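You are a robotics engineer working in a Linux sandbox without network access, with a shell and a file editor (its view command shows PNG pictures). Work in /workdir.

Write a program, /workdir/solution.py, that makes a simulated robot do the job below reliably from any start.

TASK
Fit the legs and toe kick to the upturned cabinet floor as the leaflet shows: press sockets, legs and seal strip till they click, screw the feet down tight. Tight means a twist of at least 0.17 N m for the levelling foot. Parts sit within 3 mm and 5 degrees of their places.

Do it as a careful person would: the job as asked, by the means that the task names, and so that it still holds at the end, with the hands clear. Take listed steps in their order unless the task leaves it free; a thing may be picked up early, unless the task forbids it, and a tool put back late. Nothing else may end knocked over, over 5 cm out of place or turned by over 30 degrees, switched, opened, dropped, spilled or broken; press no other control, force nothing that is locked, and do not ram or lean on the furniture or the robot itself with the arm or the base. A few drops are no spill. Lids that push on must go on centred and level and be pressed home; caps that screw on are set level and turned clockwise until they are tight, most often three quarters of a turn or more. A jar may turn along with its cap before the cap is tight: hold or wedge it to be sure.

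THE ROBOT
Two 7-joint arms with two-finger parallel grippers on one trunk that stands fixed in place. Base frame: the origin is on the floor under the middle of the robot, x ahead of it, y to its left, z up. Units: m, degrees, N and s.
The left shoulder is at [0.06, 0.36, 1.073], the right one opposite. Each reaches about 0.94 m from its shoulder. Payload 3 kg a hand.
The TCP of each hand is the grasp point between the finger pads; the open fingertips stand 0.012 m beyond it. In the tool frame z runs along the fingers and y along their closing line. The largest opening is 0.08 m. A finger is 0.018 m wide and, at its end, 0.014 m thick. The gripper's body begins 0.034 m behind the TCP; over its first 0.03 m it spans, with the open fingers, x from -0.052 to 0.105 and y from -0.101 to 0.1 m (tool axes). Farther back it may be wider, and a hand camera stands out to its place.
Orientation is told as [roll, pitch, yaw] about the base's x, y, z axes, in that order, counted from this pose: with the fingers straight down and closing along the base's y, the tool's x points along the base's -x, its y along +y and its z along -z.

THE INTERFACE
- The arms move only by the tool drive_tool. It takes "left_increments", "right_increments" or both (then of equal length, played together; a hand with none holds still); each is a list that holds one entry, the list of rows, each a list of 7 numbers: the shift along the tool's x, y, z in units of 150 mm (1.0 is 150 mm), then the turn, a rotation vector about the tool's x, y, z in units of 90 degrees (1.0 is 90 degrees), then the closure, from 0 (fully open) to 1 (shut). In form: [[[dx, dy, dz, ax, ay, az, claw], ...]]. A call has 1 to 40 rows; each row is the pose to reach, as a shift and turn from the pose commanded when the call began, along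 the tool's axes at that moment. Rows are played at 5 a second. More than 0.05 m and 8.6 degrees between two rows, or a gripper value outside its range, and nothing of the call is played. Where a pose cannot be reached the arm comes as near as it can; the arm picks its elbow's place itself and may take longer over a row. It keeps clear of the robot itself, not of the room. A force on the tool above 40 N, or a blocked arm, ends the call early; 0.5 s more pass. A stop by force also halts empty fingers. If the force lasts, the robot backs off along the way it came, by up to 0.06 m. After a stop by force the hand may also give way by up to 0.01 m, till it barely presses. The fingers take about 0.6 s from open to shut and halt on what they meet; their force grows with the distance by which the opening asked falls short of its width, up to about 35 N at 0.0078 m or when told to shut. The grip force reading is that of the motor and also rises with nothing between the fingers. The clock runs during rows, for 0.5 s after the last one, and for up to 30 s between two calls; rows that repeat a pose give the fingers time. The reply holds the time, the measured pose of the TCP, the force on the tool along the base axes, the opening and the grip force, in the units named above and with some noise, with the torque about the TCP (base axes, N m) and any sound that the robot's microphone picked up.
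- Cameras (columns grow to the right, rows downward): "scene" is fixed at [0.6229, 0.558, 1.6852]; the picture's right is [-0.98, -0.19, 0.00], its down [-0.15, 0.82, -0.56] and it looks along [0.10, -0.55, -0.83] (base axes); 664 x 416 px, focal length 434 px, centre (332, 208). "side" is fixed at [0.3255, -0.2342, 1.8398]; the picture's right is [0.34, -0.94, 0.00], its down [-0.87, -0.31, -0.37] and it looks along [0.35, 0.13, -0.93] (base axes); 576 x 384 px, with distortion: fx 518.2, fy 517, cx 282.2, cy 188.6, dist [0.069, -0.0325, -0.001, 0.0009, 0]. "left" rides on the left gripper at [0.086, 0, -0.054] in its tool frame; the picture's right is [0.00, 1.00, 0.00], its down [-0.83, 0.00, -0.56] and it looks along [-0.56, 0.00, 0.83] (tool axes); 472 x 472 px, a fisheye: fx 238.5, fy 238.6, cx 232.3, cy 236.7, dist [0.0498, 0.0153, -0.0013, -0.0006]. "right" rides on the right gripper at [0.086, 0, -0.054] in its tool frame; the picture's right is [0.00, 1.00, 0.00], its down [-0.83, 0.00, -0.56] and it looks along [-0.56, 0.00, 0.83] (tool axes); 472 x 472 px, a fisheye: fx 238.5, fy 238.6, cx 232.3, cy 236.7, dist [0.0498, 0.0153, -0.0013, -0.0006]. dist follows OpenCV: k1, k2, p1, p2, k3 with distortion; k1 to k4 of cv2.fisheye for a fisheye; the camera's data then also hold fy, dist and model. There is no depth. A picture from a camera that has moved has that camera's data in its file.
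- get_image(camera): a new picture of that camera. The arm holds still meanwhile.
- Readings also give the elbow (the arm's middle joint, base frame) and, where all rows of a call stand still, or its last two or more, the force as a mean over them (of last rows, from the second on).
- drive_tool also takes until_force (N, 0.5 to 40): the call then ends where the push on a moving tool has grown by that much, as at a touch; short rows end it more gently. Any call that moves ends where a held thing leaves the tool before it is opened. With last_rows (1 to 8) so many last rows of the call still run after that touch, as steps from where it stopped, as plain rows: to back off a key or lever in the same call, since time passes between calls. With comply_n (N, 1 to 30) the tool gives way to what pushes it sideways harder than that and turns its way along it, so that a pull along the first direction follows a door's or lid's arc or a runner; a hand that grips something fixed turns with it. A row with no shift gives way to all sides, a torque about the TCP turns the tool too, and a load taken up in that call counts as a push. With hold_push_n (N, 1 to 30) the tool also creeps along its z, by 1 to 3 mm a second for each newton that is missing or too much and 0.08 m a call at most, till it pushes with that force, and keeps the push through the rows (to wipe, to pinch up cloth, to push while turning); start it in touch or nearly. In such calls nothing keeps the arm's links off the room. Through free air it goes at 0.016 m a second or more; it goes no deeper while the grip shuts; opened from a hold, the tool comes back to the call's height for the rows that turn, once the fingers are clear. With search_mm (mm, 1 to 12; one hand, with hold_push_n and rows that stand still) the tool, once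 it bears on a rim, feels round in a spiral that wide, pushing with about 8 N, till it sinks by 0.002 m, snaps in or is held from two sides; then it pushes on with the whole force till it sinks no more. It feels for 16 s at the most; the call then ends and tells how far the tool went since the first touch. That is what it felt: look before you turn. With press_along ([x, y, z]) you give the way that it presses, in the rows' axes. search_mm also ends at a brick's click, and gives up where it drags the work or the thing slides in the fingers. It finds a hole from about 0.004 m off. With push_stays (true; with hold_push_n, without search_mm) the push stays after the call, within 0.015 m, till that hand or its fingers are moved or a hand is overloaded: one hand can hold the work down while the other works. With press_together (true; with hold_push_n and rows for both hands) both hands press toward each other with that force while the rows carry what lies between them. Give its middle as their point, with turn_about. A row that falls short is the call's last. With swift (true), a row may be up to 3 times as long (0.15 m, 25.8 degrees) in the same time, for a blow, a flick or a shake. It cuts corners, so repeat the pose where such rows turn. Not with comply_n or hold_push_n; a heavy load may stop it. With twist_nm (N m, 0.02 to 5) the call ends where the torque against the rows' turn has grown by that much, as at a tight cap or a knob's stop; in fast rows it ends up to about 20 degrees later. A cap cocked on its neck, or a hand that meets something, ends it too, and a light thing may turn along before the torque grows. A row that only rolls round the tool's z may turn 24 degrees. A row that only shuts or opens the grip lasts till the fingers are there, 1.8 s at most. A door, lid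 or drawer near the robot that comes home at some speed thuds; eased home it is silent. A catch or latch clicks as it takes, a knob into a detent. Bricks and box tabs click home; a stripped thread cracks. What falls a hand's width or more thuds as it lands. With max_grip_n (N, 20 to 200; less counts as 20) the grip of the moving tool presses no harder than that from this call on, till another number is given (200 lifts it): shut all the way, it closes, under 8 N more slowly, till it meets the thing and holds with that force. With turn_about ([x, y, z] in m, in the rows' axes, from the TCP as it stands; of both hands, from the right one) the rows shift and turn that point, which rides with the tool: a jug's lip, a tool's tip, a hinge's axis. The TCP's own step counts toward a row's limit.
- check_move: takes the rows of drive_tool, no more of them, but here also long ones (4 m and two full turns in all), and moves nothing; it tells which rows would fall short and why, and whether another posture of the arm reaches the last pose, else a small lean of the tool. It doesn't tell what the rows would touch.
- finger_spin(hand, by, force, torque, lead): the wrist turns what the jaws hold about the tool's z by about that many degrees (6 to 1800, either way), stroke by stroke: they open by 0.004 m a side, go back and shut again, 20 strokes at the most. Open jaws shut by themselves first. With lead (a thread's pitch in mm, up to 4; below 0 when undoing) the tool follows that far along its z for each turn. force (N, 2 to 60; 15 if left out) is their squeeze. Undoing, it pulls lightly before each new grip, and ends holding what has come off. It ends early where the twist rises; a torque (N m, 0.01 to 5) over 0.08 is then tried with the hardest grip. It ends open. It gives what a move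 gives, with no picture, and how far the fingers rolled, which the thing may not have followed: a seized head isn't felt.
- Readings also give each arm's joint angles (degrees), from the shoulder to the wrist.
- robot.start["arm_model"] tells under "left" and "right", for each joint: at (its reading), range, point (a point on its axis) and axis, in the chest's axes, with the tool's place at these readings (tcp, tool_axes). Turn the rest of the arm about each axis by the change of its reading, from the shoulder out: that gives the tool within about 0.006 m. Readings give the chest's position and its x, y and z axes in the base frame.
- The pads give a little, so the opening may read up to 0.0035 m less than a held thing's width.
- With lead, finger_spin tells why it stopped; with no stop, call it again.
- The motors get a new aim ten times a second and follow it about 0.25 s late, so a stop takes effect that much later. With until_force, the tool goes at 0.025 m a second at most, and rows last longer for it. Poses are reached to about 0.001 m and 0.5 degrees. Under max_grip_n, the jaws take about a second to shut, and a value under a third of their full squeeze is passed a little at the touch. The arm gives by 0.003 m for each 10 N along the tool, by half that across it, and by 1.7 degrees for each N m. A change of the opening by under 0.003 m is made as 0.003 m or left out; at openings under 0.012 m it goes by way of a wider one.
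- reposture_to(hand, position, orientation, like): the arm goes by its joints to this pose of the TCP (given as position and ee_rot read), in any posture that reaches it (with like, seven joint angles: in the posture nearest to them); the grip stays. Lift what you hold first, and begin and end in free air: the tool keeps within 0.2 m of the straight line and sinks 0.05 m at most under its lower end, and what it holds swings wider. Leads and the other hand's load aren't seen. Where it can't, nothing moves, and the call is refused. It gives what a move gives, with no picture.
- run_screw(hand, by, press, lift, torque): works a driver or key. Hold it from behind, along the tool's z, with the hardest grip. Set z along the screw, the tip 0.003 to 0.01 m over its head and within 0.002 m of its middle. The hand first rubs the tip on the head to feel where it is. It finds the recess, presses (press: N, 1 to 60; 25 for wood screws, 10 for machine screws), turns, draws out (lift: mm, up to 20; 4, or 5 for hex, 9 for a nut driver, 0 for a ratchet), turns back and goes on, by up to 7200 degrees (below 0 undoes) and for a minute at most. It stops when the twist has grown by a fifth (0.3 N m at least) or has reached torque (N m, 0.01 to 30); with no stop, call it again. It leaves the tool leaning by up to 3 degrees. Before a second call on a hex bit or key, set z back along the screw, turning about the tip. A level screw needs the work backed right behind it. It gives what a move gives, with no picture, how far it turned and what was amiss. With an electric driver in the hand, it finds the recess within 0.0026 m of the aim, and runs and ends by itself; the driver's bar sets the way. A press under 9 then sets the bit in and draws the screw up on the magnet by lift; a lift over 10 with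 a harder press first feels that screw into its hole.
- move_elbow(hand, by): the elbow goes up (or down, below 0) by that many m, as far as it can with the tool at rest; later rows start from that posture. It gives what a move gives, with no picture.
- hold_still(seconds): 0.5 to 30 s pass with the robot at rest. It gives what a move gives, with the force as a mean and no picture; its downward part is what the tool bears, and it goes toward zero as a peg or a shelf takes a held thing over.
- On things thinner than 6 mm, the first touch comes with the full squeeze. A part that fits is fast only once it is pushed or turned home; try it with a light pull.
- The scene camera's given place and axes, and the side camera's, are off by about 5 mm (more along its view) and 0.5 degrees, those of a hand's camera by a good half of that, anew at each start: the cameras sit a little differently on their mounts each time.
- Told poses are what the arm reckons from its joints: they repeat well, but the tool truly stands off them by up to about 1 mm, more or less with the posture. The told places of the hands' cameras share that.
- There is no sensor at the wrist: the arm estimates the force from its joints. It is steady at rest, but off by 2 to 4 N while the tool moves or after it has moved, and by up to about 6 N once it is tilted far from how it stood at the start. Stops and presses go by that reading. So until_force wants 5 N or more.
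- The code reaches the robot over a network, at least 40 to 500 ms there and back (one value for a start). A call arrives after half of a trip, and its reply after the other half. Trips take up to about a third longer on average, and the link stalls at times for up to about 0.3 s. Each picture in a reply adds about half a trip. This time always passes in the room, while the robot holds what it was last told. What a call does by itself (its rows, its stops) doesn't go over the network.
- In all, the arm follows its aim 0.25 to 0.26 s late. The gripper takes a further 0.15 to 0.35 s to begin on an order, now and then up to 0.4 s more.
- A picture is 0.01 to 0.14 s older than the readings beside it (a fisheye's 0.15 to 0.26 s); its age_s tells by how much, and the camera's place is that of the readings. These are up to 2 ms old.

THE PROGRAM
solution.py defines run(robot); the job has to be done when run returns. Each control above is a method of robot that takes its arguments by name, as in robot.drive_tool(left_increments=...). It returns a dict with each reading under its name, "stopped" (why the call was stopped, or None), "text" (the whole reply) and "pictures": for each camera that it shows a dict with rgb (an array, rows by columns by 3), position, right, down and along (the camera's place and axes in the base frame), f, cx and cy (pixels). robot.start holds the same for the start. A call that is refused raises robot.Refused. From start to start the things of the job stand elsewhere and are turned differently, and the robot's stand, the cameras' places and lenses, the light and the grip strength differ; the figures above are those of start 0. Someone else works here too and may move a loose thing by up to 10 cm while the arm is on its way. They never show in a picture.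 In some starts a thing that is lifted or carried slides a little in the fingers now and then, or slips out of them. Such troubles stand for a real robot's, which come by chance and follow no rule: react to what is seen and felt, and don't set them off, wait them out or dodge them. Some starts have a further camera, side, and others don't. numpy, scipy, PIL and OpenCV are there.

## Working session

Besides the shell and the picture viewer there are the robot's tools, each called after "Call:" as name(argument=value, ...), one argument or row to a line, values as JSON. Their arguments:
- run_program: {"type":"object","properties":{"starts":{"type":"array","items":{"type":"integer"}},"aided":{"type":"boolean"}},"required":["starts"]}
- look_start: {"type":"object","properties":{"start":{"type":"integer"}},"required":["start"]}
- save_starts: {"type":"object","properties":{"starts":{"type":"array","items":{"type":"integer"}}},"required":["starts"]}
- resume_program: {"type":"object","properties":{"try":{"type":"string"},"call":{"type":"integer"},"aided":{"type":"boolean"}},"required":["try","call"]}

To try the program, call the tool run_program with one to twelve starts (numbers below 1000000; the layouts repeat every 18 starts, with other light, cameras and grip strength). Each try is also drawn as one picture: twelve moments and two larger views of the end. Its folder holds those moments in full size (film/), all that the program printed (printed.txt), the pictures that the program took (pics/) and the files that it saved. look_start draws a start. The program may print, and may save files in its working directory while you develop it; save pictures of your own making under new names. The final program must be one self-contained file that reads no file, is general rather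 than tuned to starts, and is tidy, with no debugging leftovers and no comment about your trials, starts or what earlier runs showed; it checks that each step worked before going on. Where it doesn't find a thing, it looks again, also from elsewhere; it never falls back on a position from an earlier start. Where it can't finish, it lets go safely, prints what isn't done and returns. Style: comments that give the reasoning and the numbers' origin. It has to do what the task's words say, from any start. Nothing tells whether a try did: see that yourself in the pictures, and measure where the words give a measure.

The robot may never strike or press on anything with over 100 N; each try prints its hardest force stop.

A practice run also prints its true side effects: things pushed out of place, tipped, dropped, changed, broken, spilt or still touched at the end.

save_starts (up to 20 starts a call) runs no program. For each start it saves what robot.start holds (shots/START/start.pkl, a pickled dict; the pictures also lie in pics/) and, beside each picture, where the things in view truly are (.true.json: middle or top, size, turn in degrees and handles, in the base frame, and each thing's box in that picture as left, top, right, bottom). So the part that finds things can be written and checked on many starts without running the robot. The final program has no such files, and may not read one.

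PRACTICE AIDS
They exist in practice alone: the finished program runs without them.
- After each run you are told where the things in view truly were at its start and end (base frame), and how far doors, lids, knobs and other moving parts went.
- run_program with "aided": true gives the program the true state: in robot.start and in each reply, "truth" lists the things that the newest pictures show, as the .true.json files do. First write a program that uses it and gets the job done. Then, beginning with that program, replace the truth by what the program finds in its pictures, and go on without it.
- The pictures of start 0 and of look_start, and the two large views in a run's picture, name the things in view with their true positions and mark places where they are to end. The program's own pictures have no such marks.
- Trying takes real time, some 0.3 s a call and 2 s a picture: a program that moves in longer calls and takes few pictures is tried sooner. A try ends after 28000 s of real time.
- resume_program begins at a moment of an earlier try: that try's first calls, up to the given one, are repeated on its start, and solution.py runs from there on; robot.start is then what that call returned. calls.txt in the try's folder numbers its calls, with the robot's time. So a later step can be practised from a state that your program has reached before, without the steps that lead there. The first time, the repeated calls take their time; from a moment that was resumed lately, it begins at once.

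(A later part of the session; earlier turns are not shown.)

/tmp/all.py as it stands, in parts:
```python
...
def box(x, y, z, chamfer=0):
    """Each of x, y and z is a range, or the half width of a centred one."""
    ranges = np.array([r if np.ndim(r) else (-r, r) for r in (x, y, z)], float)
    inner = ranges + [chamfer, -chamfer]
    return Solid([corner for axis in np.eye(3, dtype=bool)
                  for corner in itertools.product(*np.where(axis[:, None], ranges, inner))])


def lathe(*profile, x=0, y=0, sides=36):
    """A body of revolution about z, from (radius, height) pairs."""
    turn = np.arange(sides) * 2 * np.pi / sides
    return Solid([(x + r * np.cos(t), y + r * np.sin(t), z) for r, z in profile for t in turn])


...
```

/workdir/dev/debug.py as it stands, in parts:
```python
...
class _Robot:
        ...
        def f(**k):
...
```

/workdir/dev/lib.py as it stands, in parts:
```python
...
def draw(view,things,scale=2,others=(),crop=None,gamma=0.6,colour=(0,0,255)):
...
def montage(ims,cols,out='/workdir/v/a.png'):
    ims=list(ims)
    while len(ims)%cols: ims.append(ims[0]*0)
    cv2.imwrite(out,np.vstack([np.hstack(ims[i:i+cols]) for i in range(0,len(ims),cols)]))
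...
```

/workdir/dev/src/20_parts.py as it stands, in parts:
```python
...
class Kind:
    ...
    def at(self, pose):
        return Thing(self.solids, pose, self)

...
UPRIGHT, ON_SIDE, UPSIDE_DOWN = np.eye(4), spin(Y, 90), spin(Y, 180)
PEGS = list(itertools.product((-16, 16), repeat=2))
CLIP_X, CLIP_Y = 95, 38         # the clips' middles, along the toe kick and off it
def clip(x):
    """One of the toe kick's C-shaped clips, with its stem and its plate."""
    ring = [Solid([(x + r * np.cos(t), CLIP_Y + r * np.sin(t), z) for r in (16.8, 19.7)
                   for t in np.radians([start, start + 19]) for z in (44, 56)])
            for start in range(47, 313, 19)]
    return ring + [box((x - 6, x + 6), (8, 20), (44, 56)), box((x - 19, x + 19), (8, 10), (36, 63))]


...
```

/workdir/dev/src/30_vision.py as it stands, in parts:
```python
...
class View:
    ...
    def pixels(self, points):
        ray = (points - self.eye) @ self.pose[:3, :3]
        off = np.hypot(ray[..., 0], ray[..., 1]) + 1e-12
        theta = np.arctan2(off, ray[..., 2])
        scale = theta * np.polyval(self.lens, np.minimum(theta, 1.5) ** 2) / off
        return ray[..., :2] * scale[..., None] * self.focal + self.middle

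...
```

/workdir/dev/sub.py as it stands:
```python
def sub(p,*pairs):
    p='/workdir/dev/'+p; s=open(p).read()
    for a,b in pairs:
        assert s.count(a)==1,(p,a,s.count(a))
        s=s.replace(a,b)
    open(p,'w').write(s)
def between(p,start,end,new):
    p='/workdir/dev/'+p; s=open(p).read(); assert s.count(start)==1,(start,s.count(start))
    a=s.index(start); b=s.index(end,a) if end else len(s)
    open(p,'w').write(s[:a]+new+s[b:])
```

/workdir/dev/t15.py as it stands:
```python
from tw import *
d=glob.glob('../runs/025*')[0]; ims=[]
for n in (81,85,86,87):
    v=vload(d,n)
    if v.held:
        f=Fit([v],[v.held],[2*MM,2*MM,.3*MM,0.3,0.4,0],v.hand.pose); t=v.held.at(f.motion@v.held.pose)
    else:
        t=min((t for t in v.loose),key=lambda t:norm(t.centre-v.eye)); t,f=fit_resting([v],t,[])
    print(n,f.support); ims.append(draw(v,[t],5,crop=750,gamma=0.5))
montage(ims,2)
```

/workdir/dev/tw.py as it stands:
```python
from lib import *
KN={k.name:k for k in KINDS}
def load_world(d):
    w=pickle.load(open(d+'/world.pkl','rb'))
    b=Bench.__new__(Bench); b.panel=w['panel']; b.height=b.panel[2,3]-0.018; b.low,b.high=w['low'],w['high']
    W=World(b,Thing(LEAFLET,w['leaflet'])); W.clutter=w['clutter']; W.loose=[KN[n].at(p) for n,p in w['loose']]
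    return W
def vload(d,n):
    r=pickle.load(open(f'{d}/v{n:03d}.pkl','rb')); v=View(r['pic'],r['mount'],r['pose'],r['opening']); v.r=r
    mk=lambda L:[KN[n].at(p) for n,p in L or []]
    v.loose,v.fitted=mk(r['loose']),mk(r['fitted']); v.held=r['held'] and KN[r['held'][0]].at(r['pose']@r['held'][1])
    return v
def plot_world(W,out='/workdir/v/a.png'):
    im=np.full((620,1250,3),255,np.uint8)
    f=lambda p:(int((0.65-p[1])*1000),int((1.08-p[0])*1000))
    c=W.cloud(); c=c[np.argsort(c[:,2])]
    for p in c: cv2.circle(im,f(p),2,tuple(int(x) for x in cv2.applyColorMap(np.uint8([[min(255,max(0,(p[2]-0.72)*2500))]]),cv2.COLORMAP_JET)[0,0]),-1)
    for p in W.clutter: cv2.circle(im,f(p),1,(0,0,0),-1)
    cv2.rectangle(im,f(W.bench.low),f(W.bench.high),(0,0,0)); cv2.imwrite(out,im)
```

View /workdir/v/a.png

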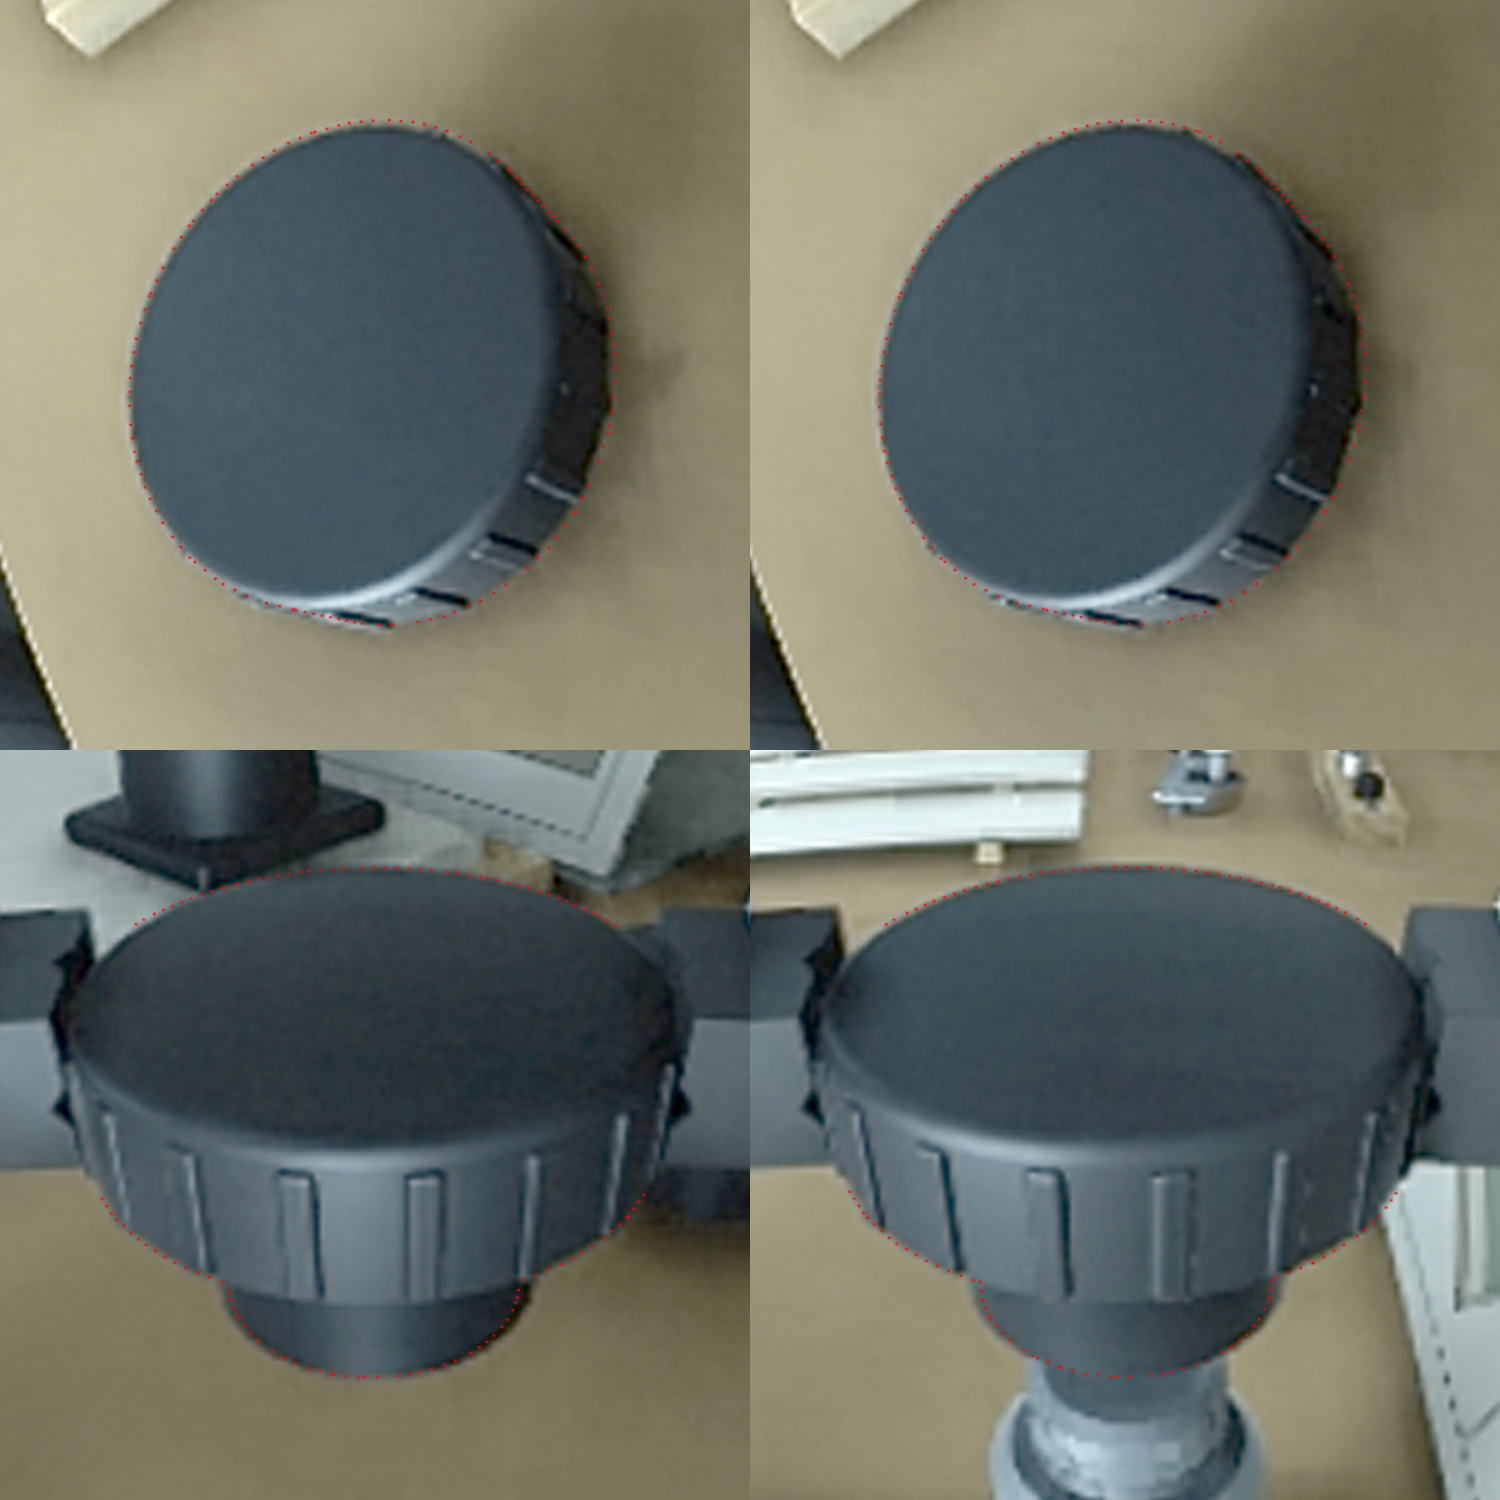

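```bash
cd /workdir/dev; python3 - <<'EOF'
from sub import *
between('src/20_parts.py','@dataclasses.dataclass(eq=False)\nclass Kind','    def at(self, pose)','''@dataclasses.dataclass(eq=False)
class Kind:
    name: str
    count: int
    solids: list        # the main one comes first
    period: int         # it fits the same after this turn about z; 0: after any turn
    rests: list         # ways to lie on a flat top, as turns; the usual one comes first
    shade: tuple        # least and most brightness, as a share of the bench's
    width: float        # where it is gripped, mm
    handle: float       # height of the pads' middle on it, mm
    seat: float         # height of its origin over the panel once fitted, mm
    entry: float        # how far above that it first meets what takes it, mm
    bears: float        # and how far above that it rests till it is pressed or screwed home, mm

''')
between('src/20_parts.py',"\n\n\ndef clip(x)",'def clip','\n\n')
between('src/20_parts.py',"SOCKET = Kind(","KINDS = ","""SOCKET = Kind('socket', 4, [box(25.2, 25.2, (10.5, 18), 1.4), lathe((20.3, 15), (20.3, 40))]
              + [lathe((3, 0), (4, 2), (4, 11), x=x, y=y, sides=8) for x, y in PEGS],
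              period=90, rests=[UPRIGHT], shade=(0, 1.0), width=40.5, handle=30,
              seat=-10, entry=10, bears=2.5)
LEG = Kind('leg', 4, [lathe((14.1, 0), (16.2, 2.1), (16.2, 59.4), (13.4, 62.2)),
                      lathe((10.7, 61), (10.7, 73), (9.7, 74))],
           period=0, rests=[ON_SIDE], shade=(0.5, 5), width=32, handle=49,
           seat=8, entry=22, bears=2.5)
FOOT = Kind('foot', 4, [lathe((25.2, 19.5), (25.4, 30.3), (24, 32)), lathe((15, 0), (15, 20))],
            period=0, rests=[UPRIGHT], shade=(0, 1.3), width=50, handle=26,
            seat=70, entry=12, bears=9)
BOARD = Kind('toe kick', 1, [box(134, 8, (0, 80))] + clip(CLIP_X) + clip(-CLIP_X),
             period=360, rests=[UPRIGHT], shade=(0.3, 6), width=16, handle=63,
             seat=0, entry=38, bears=0)
STRIP = Kind('seal strip', 1, [box(134, 10.3, (0, 13)), box(134, 1.5, (12, 21))],
             period=180, rests=[UPRIGHT], shade=(0.3, 4), width=20.5, handle=9,
             seat=70.3, entry=10.5, bears=2)
""")
EOF
python3 t15.py; cat > t16.py <<'EOF'
from tw import *
W=load_world(glob.glob('../runs/'+sys.argv[1]+'*')[0]); c=W.clutter
im=np.full((620,700,3),255,np.uint8); f=lambda p:(int((0.75-p[1])*1500),int((1.08-p[0])*1000))
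for p in c[np.argsort(c[:,2])]: cv2.circle(im,f(p),4,tuple(int(x) for x in cv2.applyColorMap(np.uint8([[min(255,max(0,(p[2]-0.72)*4000))]]),cv2.COLORMAP_JET)[0,0]),-1)
d=glob.glob('../runs/'+sys.argv[1]+'*')[0]
ims=[]
for n in (16,17,18):
    v=vload(d,n); i=draw(v,[],1.5); 
    for p in v.pixels(c[c[:,2]>0.745]): cv2.circle(i,(int(707-p[0]*1.5),int(707-p[1]*1.5)),1,(0,0,255),-1)
    ims.append(i)
montage(ims+[cv2.resize(im,(708,708))],2)
EOF
python3 t16.py 025
```

```text
81 0.84158415
85 0.85
86 0.8556366
87 0.9185916
```

View /workdir/v/a.png

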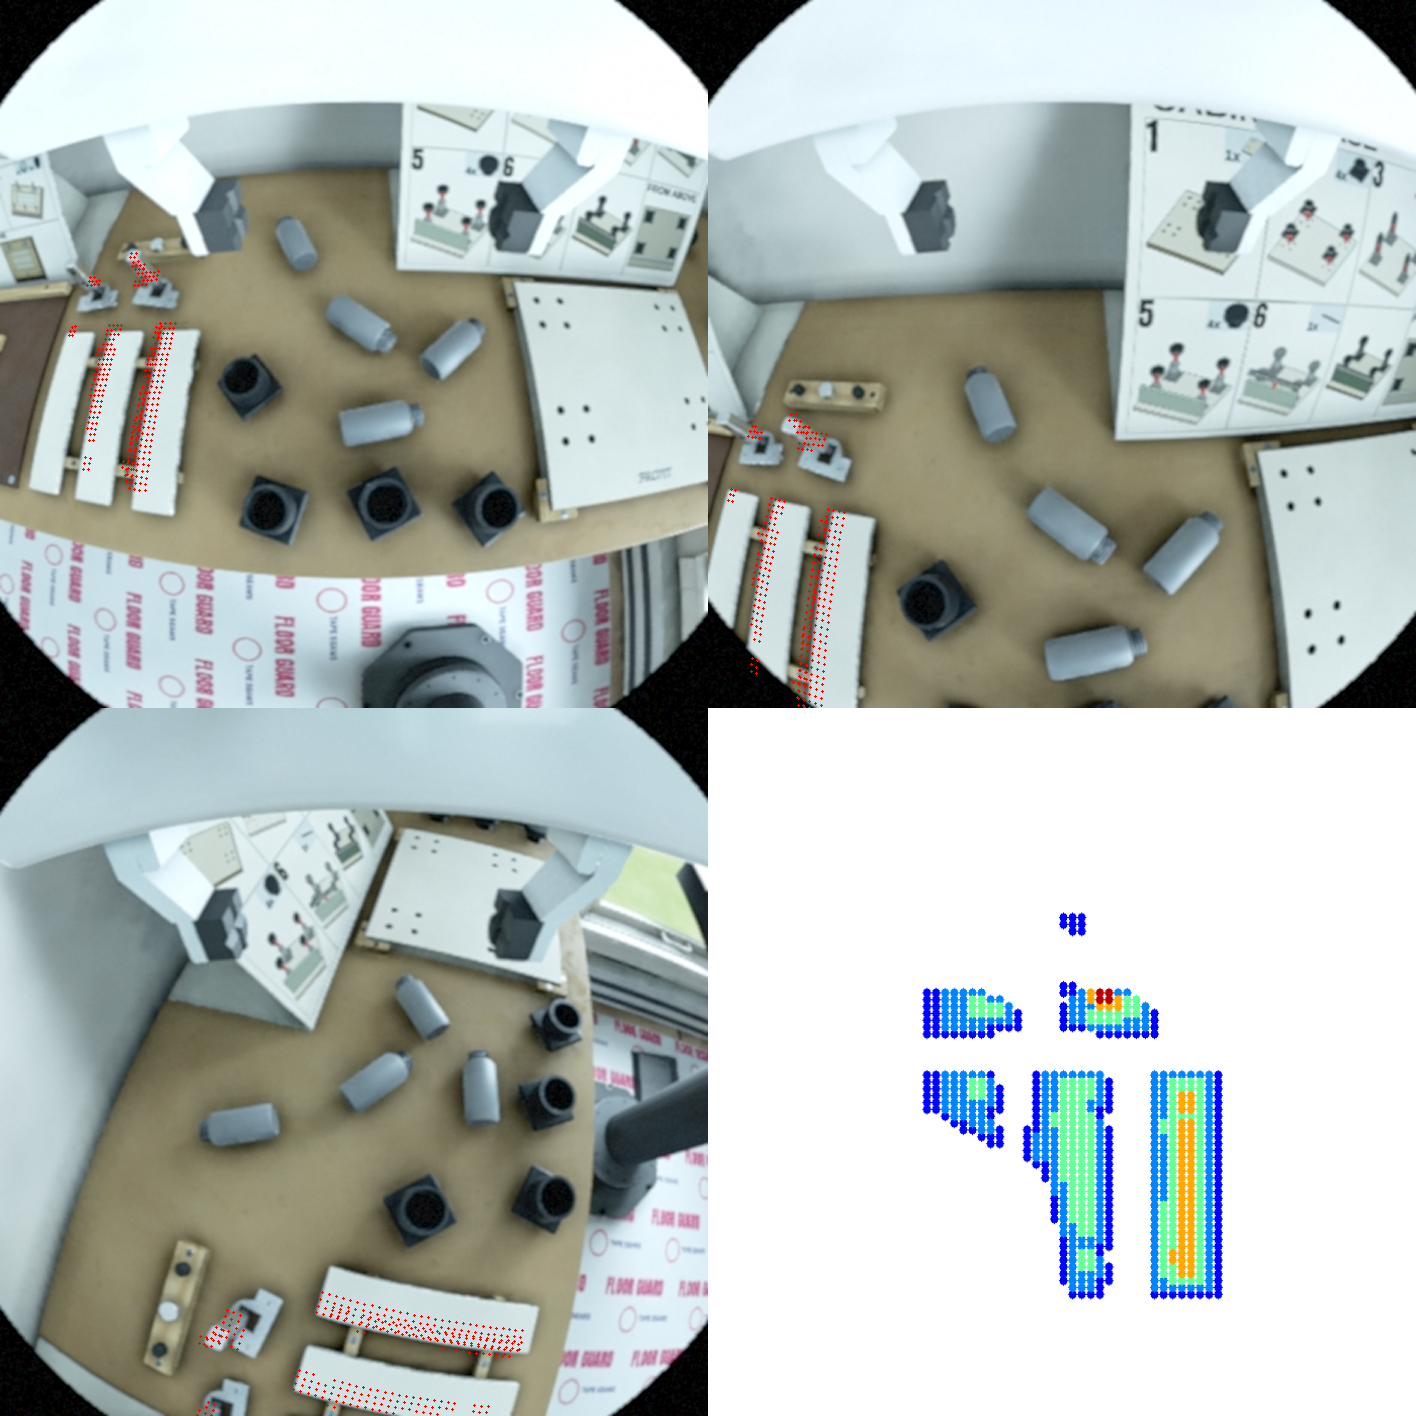

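```bash
cd /workdir/dev; ls; wc -l src/*; cat build.sh; cat src/00* src/10*
```

```text
C
L
base0.py
base1.py
build.sh
cal.py
cal005.pkl
cal017.pkl
cam0.py
corr0_l.npy
corr0_r.npy
debug.py
e1.py
e10.py
e11.py
e12.py
e13.py
e2.py
e3.py
e4.py
e5.py
e6.py
e7.py
e8.py
e9.py
geo.py
kin.py
lib.py
mont.py
resume.sh
src
sub.py
t1.py
t10.py
t11.py
t12.py
t13.py
t14.py
t15.py
t16.py
t2.py
t3.py
t4.py
t5.py
t6.py
t7.py
t8.py
t9.py
tp.py
tq.py
tw.py
  207 src/10_geometry.py
   88 src/20_parts.py
  215 src/30_vision.py
  174 src/35_search.py
  194 src/40_arm.py
  254 src/50_world.py
  444 src/60_job.py
 1576 total
#!/bin/bash
cd /workdir/dev
if [ "$1" = final ]; then cat src/*.py > ../solution.py
else (cat src/*.py; echo; echo "TRACE='set_up survey choose_grasp take hand_over lay_down install set_on check_hold check_fitted screw_down press_home back_off right_up'.split()"; cat debug.py; [ -n "$1" ] && cat "$1") > ../solution.py; fi
python3 -m py_compile ../solution.py && wc -l ../solution.py
import copy
import dataclasses
import functools
import itertools

import cv2
import numpy as np
from scipy.optimize import least_squares
from scipy.spatial import ConvexHull, cKDTree
from scipy.spatial.transform import Rotation

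# ---------------------------------------------------------------------------------------------
# Geometry. A pose is a 4 x 4 matrix; lengths are in metres and angles in degrees.
# ---------------------------------------------------------------------------------------------
MM = 0.001
X, Y, Z = np.eye(3)


def shift(offset):
    pose = np.eye(4)
    pose[:3, 3] = offset
    return pose


def spin(axis, degrees, about=(0, 0, 0)):
    pose = np.eye(4)
    pose[:3, :3] = cv2.Rodrigues(np.radians(degrees) * np.asarray(axis, float))[0]
    pose[:3, 3] = about - pose[:3, :3] @ about
    return pose


def inverse(pose):
    return np.linalg.inv(pose)


def apply(pose, points):
    return np.asarray(points) @ pose[:3, :3].T + pose[:3, 3]


def place(pose):
    return pose[:3, 3].copy()


def put(pose, point):
    """The same orientation at another place."""
    return shift(point - place(pose)) @ pose


def norm(vectors):
    return np.linalg.norm(vectors, axis=-1)


def unit(vectors):
    return vectors / (norm(vectors)[..., None] + 1e-12)


def wrap(degrees, period=360):
    return (degrees + period / 2) % period - period / 2


def bearing(vector):
    return np.degrees(np.arctan2(vector[1], vector[0]))


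def angle(a, b):
    return np.degrees(np.arccos(np.clip(unit(a) @ unit(b), -1, 1)))


def rotation_vector(pose):
    return Rotation.from_matrix(pose[:3, :3]).as_rotvec(degrees=True)


def swing(a, b, about=(0, 0, 0)):
    """The shortest turn that takes direction a to direction b."""
    return spin(unit(np.cross(a, b)), angle(a, b), about)


def nudge(step, about=(0, 0, 0)):
    """Six numbers, a shift and a rotation vector, as a pose."""
    return shift(step[:3]) @ spin(step[3:], 1, about)


class Solid:
    """The convex hull of some points (mm). Every shape is made of a few of these."""

    def __init__(self, points):
        points = np.asarray(points, float) * MM
        hull = ConvexHull(points)
        self.corners, self.centre = points[hull.vertices], points[hull.vertices].mean(0)
        self.facets, self.facet_planes = points[hull.simplices], hull.equations
        planes = np.unique(hull.equations.round(7), axis=0)
        self.normals, self.offsets = planes[:, :3], -planes[:, 3]
        self.neighbours, self.radius = hull.neighbors, norm(self.corners - self.centre).max()

    def may_hide(self, eye, other):
        """A quick test: do the balls round the two overlap, as seen from the eye?"""
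        a, b = self.centre - eye, other.centre - eye
        far_a, far_b = (a @ a) ** 0.5, (b @ b) ** 0.5
        apart = a / far_a - b / far_b
        return (apart @ apart) ** 0.5 < 1.5 * (self.radius / far_a + other.radius / far_b)

    def gap(self, points):
        """Distance from the outside, a little too small off the edges; below 0 inside."""
        return (points @ self.normals.T - self.offsets).max(-1)

    def entry(self, eye, points, grow):
        """Where each ray from the eye enters (1 = at its point); infinite for a miss."""
        slope = (points - eye) @ self.normals.T + 1e-12
        reach = (self.offsets + grow - self.normals @ eye) / slope
        enter = np.where(slope < 0, reach, 0).max(-1)
        leave = np.where(slope > 0, reach, np.inf).min(-1)
        return np.where(enter < leave, enter, np.inf)

    def rim(self, eye, spacing):
        """Points on the edges between facets seen and unseen, and the way out at each."""
        seen = self.facet_planes @ np.r_[eye, 1] > 0
        facet, opposite = np.nonzero(seen[:, None] & ~seen[self.neighbours])
        start = self.facets[facet, (opposite + 1) % 3]
        run = self.facets[facet, (opposite + 2) % 3] - start
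        ends = np.cumsum(norm(run))
        marks = np.arange(spacing / 2, norm(run).sum(), spacing)
        edge = np.searchsorted(ends, marks)
        points = start[edge] + run[edge] * (1 - (ends[edge] - marks) / norm(run)[edge])[:, None]
        out = unit(np.cross(points - eye, run[edge]))
        return points, out * np.sign(((points - self.centre) * out).sum(1))[:, None]

    @functools.cache
    def skin(self, spacing):
        """Points all over the surface, about one to a cube of that size, and the corners."""
        points = []
        for facet in self.facets:
            count = int(2 * norm(facet - facet[[1, 2, 0]]).max() / spacing) + 1
            i, j = np.triu_indices(count + 1)
            points.append(np.c_[i, j - i, count - j] / count @ facet)
        points = np.concatenate(points)
        outer_first = points[np.argsort(-norm(points - self.centre))]
        _, first = np.unique((outer_first / spacing).round(), axis=0, return_index=True)
        return outer_first[first]


def box(x, y, z, chamfer=0):
    """Each of x, y and z is a range, or the half width of a centred one."""
    ranges = np.array([r if np.ndim(r) else (-r, r) for r in (x, y, z)], float)
    inner = ranges + [chamfer, -chamfer]
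    return Solid([corner for axis in np.eye(3, dtype=bool)
                  for corner in itertools.product(*np.where(axis[:, None], ranges, inner))])


def lathe(*profile, x=0, y=0, sides=36):
    """A body of revolution about z, from (radius, height) pairs."""
    turn = np.arange(sides) * 2 * np.pi / sides
    return Solid([(x + r * np.cos(t), y + r * np.sin(t), z) for r, z in profile for t in turn])


class Thing:
    """Solids at a pose. `kind` is the Kind of a part, or None for anything else."""

    def __init__(self, solids, pose, kind=None):
        self.solids, self.pose, self.kind = solids, pose, kind
        self.corners = np.concatenate([solid.corners for solid in solids])
        self.local_centre = (self.corners.min(0) + self.corners.max(0)) / 2
        self.radius = norm(self.corners - self.local_centre).max()

    @property
    def centre(self):
        return apply(self.pose, self.local_centre)

    def at(self, pose):
        twin = copy.copy(self)
        twin.pose = pose
        return twin

    def heights(self):
        z = apply(self.pose, self.corners)[:, 2]
        return z.min(), z.max()

    def gap(self, points, within):
        """The least distance to any of the points, or `within` if that is less."""
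        near = apply(inverse(self.pose), points[norm(points - self.centre) < self.radius + within])
        return min(solid.gap(near).min(initial=within) for solid in self.solids)

    def entry(self, eye, points, grow=0.0):
        back = inverse(self.pose)
        eye, points = apply(back, eye), apply(back, points)
        return np.min([solid.entry(eye, points, grow) for solid in self.solids], axis=0)

    def outline(self, eye, spacing):
        """Points on the silhouette as seen from the eye, and the way out at each."""
        eye = apply(inverse(self.pose), eye)
        rims = []
        for solid in self.solids:
            points, out = solid.rim(eye, spacing)
            free = np.ones(len(points), bool)
            for other in self.solids:
                if other is not solid and other.may_hide(eye, solid):
                    free &= np.isinf(other.entry(eye, points + 0.2 * MM * out, 0))
            rims.append((points[free], out[free]))
        points, out = (np.concatenate(column) for column in zip(*rims))
        return apply(self.pose, points), out @ self.pose[:3, :3].T

    def skin(self, spacing):
        return apply(self.pose, np.concatenate([solid.skin(spacing) for solid in self.solids]))

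    def core(self):
        """Points well inside the main solid."""
        main = self.solids[0]
        return apply(self.pose, 0.7 * main.skin(6 * MM) + 0.3 * main.centre)cat: 'src/00*': No such file or directory
```

```bash
cd /workdir/dev; cat src/20*; cat src/30*
```

```text
# ---------------------------------------------------------------------------------------------
# The parts, the cabinet floor and the hand. All sizes (mm) are measured from close pictures.
# A part's frame has its origin at the middle of its underside, as it stands when fitted.
# ---------------------------------------------------------------------------------------------
@dataclasses.dataclass(eq=False)
class Kind:
    name: str
    count: int
    solids: list        # the main one comes first
    period: int         # it fits the same after this turn about z; 0: after any turn
    rests: list         # ways to lie on a flat top, as turns; the usual one comes first
    shade: tuple        # least and most brightness, as a share of the bench's
    width: float        # where it is gripped, mm
    handle: float       # height of the pads' middle on it, mm
    seat: float         # height of its origin over the panel once fitted, mm
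    entry: float        # how far above that it first meets what takes it, mm
    bears: float        # and how far above that it rests till it is pressed or screwed home, mm

    def at(self, pose):
        return Thing(self.solids, pose, self)

    def resting(self, rest, x, y, yaw, ground):
        thing = self.at(spin(Z, yaw) @ self.rests[rest])
        return thing.at(shift([x, y, ground] - thing.centre * [1, 1, 0]
                              - thing.heights()[0] * Z) @ thing.pose)


UPRIGHT, ON_SIDE, UPSIDE_DOWN = np.eye(4), spin(Y, 90), spin(Y, 180)
PEGS = list(itertools.product((-16, 16), repeat=2))
CLIP_X, CLIP_Y = 95, 38         # the clips' middles, along the toe kick and off it


def clip(x):
    """One of the toe kick's C-shaped clips, with its stem and its plate."""
    ring = [Solid([(x + r * np.cos(t), CLIP_Y + r * np.sin(t), z) for r in (16.8, 19.7)
                   for t in np.radians([start, start + 19]) for z in (44, 56)])
            for start in range(47, 313, 19)]
    return ring + [box((x - 6, x + 6), (8, 20), (44, 56)), box((x - 19, x + 19), (8, 10), (36, 63))]


SOCKET = Kind('socket', 4, [box(25.2, 25.2, (10.5, 18), 1.4), lathe((20.3, 15), (20.3, 40))]
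              + [lathe((3, 0), (4, 2), (4, 11), x=x, y=y, sides=8) for x, y in PEGS],
              period=90, rests=[UPRIGHT], shade=(0, 1.0), width=40.5, handle=30,
              seat=-10, entry=10, bears=2.5)
LEG = Kind('leg', 4, [lathe((14.1, 0), (16.2, 2.1), (16.2, 59.4), (13.4, 62.2)),
                      lathe((10.7, 61), (10.7, 73), (9.7, 74))],
           period=0, rests=[ON_SIDE], shade=(0.5, 5), width=32, handle=49,
           seat=8, entry=22, bears=2.5)
FOOT = Kind('foot', 4, [lathe((25.2, 19.5), (25.4, 30.3), (24, 32)), lathe((15, 0), (15, 20))],
            period=0, rests=[UPRIGHT], shade=(0, 1.3), width=50, handle=26,
            seat=70, entry=12, bears=9)
BOARD = Kind('toe kick', 1, [box(134, 8, (0, 80))] + clip(CLIP_X) + clip(-CLIP_X),
             period=360, rests=[UPRIGHT], shade=(0.3, 6), width=16, handle=63,
             seat=0, entry=38, bears=0)
STRIP = Kind('seal strip', 1, [box(134, 10.3, (0, 13)), box(134, 1.5, (12, 21))],
             period=180, rests=[UPRIGHT], shade=(0.3, 4), width=20.5, handle=9,
             seat=70.3, entry=10.5, bears=2)
KINDS = [SOCKET, LEG, BOARD, FOOT, STRIP]       # in the leaflet's order

# The panel's frame: origin at the middle of its top, x away from its front edge.
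PANEL = [box(125, 134, (-18, 0))]
STATIONS = np.array([(86, 95, 0), (86, -95, 0), (-44, 95, 0), (-44, -95, 0)]) * MM
HOLES = np.array([station + np.array([x, y, 0]) * MM for station in STATIONS for x, y in PEGS])
HOLE = [lathe((4.7, -0.1), (4.7, 0), sides=24)]
CORNER_BLOCKS = [box(sorted((85 * x, 140 * x)), sorted((95 * y, 149 * y)), (-18, -3))
                 for x in (1, -1) for y in (1, -1)]

# The leaflet's stand is a wedge; its origin is at the middle of its front edge.
LEAFLET = [Solid([(x, y, z) for x, z in ((0, 0), (193, 0), (193, 265)) for y in (-210, 210)])]


@functools.cache
def hand_solids(opening):
    """The hand in the tool frame at an opening in whole mm; its camera sees the first five."""
    half = opening / 2
    solids = []
    for side in (1, -1):
        solids.append(box(9, sorted((side * half, side * (half + 14))), (-5, 12.5)))
        solids.append(Solid([(x, side * (half + y), z) for x in (-11, 11)
                             for y, z in ((0, -5), (14, -5), (27, -20), (27, -34), (0, -34))]))
    body = Solid([(side * x, y, z) for side in (1, -1) for y in (-102, 102)
                  for x, z in ((21, -34), (33, -100))])
    plug, camera, stay = (box((-52, -25), 17, (-80, -45)), box((74, 108), 16, (-85, -48)),
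                          box((30, 80), 10, (-100, -70)))
    wrist, knob = lathe((48, -260), (48, -100), sides=16), box(95, 28, (-150, -115))
    return solids + [body, plug, camera, stay, wrist, knob]


# ---------------------------------------------------------------------------------------------
# Seeing. Parts are found by colour and then measured by fitting their outlines to the edges.
# ---------------------------------------------------------------------------------------------
CAMERA = shift([0.086, 0, -0.054]) @ spin(Y, -34.2) @ spin(Z, 90)      # in the tool frame, as told


def sample(image, pixels):
    shape = pixels.shape[:-1] + image.shape[2:]
    if pixels.size == 0:
        return np.zeros(shape)
    flat = pixels.reshape(-1, pixels.shape[-2] if pixels.ndim > 2 else 1, 2)
    return cv2.remap(image, flat.astype(np.float32), None, cv2.INTER_LINEAR).reshape(shape)


def ramp(values, zero, one):
    return np.clip((values - zero) / (one - zero), 0, 1)


class View:
    """One picture of a hand's fisheye camera. `mount` corrects how that sits on the tool."""

    def __init__(self, picture, mount, tool, opening):
        self.told = tool @ CAMERA
        self.remount(mount)
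        self.focal = np.array([picture['f'], picture['fy']])
        self.middle = np.array([picture['cx'], picture['cy']])
        self.lens = np.r_[picture['dist'][::-1], 1]
        self.rgb = np.asarray(picture['rgb'], np.float32)
        # The body and the fingers hide things; the camera's own housing does not.
        self.hand = Thing(hand_solids(round(opening / MM))[:5], tool)
        red, green, blue = cv2.split(cv2.GaussianBlur(self.rgb, (0, 0), 0.8))
        bright = (red + green + blue) / 3
        warm = np.log((red + 2) / (blue + 8))       # the unequal offsets make black count as cold
        tint = np.log((green + 6) ** 2 / (red + 6) / (blue + 6)) / 2
        # Colours count from the brown bench's, which takes out exposure and cast. Then white and
        # grey have a warmth of -0.45 or less, and the green toe kick alone has a tint above 0.
        brown = (red > 1.22 * blue) & (tint > 0.05) & (bright > 12)
        if brown.sum() < 300:
            brown = warm >= np.percentile(warm, 99.8)
        self.bright = bright / max(np.median(bright[brown]), 1)
        self.warm = warm - np.median(warm[brown])
        self.green = ramp(tint - np.median(tint[brown]), 0, 0.06) * ramp(self.warm, -0.12, -0.27)
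        tone = np.log(cv2.GaussianBlur(self.rgb, (0, 0), 0.6) + 12)
        self.tone = np.dstack([tone, 1.5 * (tone[..., 0] - tone[..., 2])])

    def remount(self, mount):
        self.pose = self.told @ nudge(mount)
        self.eye = place(self.pose)

    def pixels(self, points):
        ray = (points - self.eye) @ self.pose[:3, :3]
        off = np.hypot(ray[..., 0], ray[..., 1]) + 1e-12
        theta = np.arctan2(off, ray[..., 2])
        scale = theta * np.polyval(self.lens, np.minimum(theta, 1.5) ** 2) / off
        return ray[..., :2] * scale[..., None] * self.focal + self.middle

    def shows(self, points, others=()):
        """Which points lie inside the picture's circle and are hidden by nothing."""
        pixels = self.pixels(points)
        size = np.array(self.bright.shape[::-1])
        seen = ((pixels > 4) & (pixels < size - 5)).all(-1)
        seen &= norm((pixels - self.middle) / self.focal) < 1.06
        seen &= self.hand.entry(self.eye, points, 2.5 * MM) > 1
        for other in others:
            seen &= other.entry(self.eye, points, 1.5 * MM) > 1
        return seen

    def onto(self, points, height):
        """Where the rays through the points meet a level plane."""
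        rays = points - self.eye
        return self.eye + rays * ((height - self.eye[2]) / np.minimum(rays[..., 2:], -1e-3))


def grid(low, high, height, pitch):
    x, y = np.meshgrid(np.arange(low[0], high[0], pitch), np.arange(low[1], high[1], pitch),
                       indexing='ij')
    return np.dstack([x, y, np.full_like(x, height)])


def find_holes(view, middle, half):
    """The middles of round dark spots of a peg hole's size (9.4 mm) on a level plane."""
    pitch = 0.5 * MM
    points = grid(middle - half, middle + half, middle[2], pitch)
    flat = sample(view.rgb, view.pixels(points)).mean(2)
    surround = cv2.morphologyEx(cv2.GaussianBlur(flat, (0, 0), 1.5), cv2.MORPH_CLOSE,
                                cv2.getStructuringElement(cv2.MORPH_ELLIPSE, (33, 33)))
    dark = 1 - flat / (surround + 1)
    _, labels, stats, _ = cv2.connectedComponentsWithStats((dark > 0.4).astype(np.uint8))
    holes = []
    for label, (left, top, width, height, area) in enumerate(stats):
        if 13 <= min(width, height) and max(width, height) <= 24 and area > 0.62 * width * height:
            near = np.s_[max(top - 3, 0):top + height + 3, max(left - 3, 0):left + width + 3]
            weight = ramp(dark[near], 0.2, 0.6)
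            weight *= cv2.dilate((labels[near] == label).astype(np.uint8), np.ones((5, 5)))
            holes.append(np.tensordot(weight, points[near], 2) / weight.sum())
    holes = np.reshape(holes, (-1, 3))
    return holes[view.shows(holes)]


def pair_holes(holes, panel, within):
    """The holes that belong to the panel's pattern, and their numbers in it."""
    apart = norm(holes[:, None, :2] - apply(panel, HOLES)[:, :2])
    known = apart.min(1) < within
    return holes[known], apart.argmin(1)[known]


def match_panel(holes):
    """The pose of the panel, front toward the robot, that explains most holes, and how many."""
    best = None, 0
    for hole, mine, yaw in itertools.product(holes, HOLES, range(-30, 31, 2)):
        panel = shift(hole) @ spin(Z, yaw) @ shift(-mine)
        count = len(set(pair_holes(holes, panel, 6 * MM)[1]))
        if count > best[1]:
            best = panel, count
    return best


def calibrate(views, panel, height=None):
    """The camera's mount and the panel's pose that together explain the holes in all views."""
    sightings = []
    for view in views:
        holes, numbers = pair_holes(find_holes(view, place(panel), 0.17), panel, 13 * MM)
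        sightings.append((view, view.pixels(holes), HOLES[numbers]))

    def moved(x):
        rise = x[8] if height is None else height - panel[2, 3]
        return shift([x[6], x[7], rise]) @ panel @ spin(Z, x[9])

    def misfit(x):
        errors = []
        for view, pixels, holes in sightings:
            view.remount(x[:6])
            errors.append(view.pixels(apply(moved(x), holes)) - pixels)
        return np.concatenate(errors).ravel()

    if sum(len(pixels) >= 8 for _, pixels, _ in sightings) < 3:
        return None
    best = least_squares(misfit, np.zeros(10), x_scale=[MM] * 3 + [0.2] * 3 + [MM] * 3 + [0.2],
                         loss='soft_l1', f_scale=0.3)
    return (best.x[:6], moved(best.x)) if np.median(abs(misfit(best.x))) < 0.3 else None


def edge_offsets(view, things, others, window):
    """For points on the things' outlines: how far off (pixels) the picture has its edge."""
    rims = []
    for thing in things:
        spacing = max(norm(thing.centre - view.eye) / view.focal[0] * 3, thing.radius / 40)
        points, out = thing.outline(view.eye, spacing)
        seen = view.shows(points, [other for other in (*things, *others) if other is not thing])
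        rims.append((points[seen], out[seen], len(points)))
    points, out = (np.concatenate([rim[i] for rim in rims]) for i in (0, 1))
    pixels = view.pixels(points)
    lens = np.stack([view.pixels(points + 1e-5 * axis) - pixels for axis in (X, Y, Z)], -1) / 1e-5
    along = np.einsum('nij,nj->ni', lens, np.cross(out, unit(points - view.eye)))
    normal = unit(along[:, ::-1] * [1, -1])
    rate = np.einsum('ni,nij->nj', normal, lens)        # pixels along the normal per metre moved
    reach = np.maximum(window * norm(rate), 1.5)[:, None]
    steps = np.arange(-14, 14.1, 0.5)
    profile = sample(view.tone, pixels[:, None] + steps[:, None] * normal[:, None])
    slope = norm(profile[:, 2:] - profile[:, :-2])
    steps = steps[1:-1]
    peak = (slope[:, 1:-1] >= slope[:, :-2]) & (slope[:, 1:-1] > slope[:, 2:])
    # Glints and shadows make edges too; the step from a part to the brown bench counts extra.
    warming = np.clip(profile[:, 4:, 3] - profile[:, :-4, 3], 0, 0.6)
    near = np.maximum(1 - (steps[1:-1] / reach / 1.3) ** 2, 0)
    merit = (np.minimum(slope[:, 1:-1], 0.5) + warming) * peak * near
    best = merit.argmax(1) + 1
    before, top, after = (slope[np.arange(len(best)), best + i] for i in (-1, 0, 1))
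    offset = steps[best] + 0.25 * (before - after) / np.minimum(before - 2 * top + after, -1e-6)
    weight = ramp(top, 0.06, 0.2) * (merit.max(1, initial=0) > 0)
    return points, rate, offset, weight, sum(rim[2] for rim in rims)


class Fit:
    """Moves a rigid group of things till their outlines lie on the edges in the views.

    `doubt` says how far (three shifts, three turns, in the pose `axes`) they may be off.
    """

    def __init__(self, views, things, doubt, axes, others=(), windows=(5, 4, 3, 2, 1.2, 0.8)):
        doubt, step = np.asarray(doubt, float), np.zeros(6)
        for window in windows:
            self.motion = axes @ nudge(step) @ inverse(axes)
            now = [thing.at(self.motion @ thing.pose) for thing in things]
            found = [edge_offsets(view, now, others, window * MM) for view in views]
            points, rate, offset, weight = (np.concatenate(c) for c in list(zip(*found))[:4])
            lever = np.cross(points - place(axes), rate)
            slopes = np.c_[rate @ axes[:3, :3], np.radians(lever @ axes[:3, :3])] * doubt
            so_far = np.divide(step, doubt, out=np.zeros(6), where=doubt > 0)
            change = np.zeros(6)
            scale = np.maximum(window * MM * norm(rate), 1.0)
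            for tighten in (1, 0.6, 0.4, 0.3):
                # Neighbouring points err together, so each counts as good to a pixel only.
                trust = weight / (1 + ((offset - slopes @ change) / (scale * tighten)) ** 2) ** 2
                normal = slopes.T @ (slopes * trust[:, None]) + np.eye(6)
                change = np.linalg.solve(normal, slopes.T @ (trust * offset) - so_far)
            step = step + change * doubt
        self.step = step
        self.motion = axes @ nudge(step) @ inverse(axes)
        self.spread = np.sqrt(np.diag(np.linalg.inv(normal))) * doubt
        # The share of the outline that is in sight, and the share of that which lies on an edge
        # to within a pixel or, close up, the 0.35 mm to which the shapes are known.
        self.seen = len(points) / sum(count for *_, count in found)
        close = abs(offset - slopes @ change) < np.maximum(0.35 * MM * norm(rate), 1.0)
        self.support = (weight * close).sum() / max(len(points), 1)


def fit_resting(views, thing, others, doubt=10 * MM):
    """Measures a thing that rests on something level: it can only slide and turn."""
    upright_round = thing.kind and thing.kind.period == 0 and abs(thing.pose[2, 2]) > 0.9
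    fit = Fit(views, [thing], [doubt, doubt, 0, 0, 0, 0 if upright_round else 15],
              shift(thing.centre), others)
    return thing.at(fit.motion @ thing.pose), fit
```

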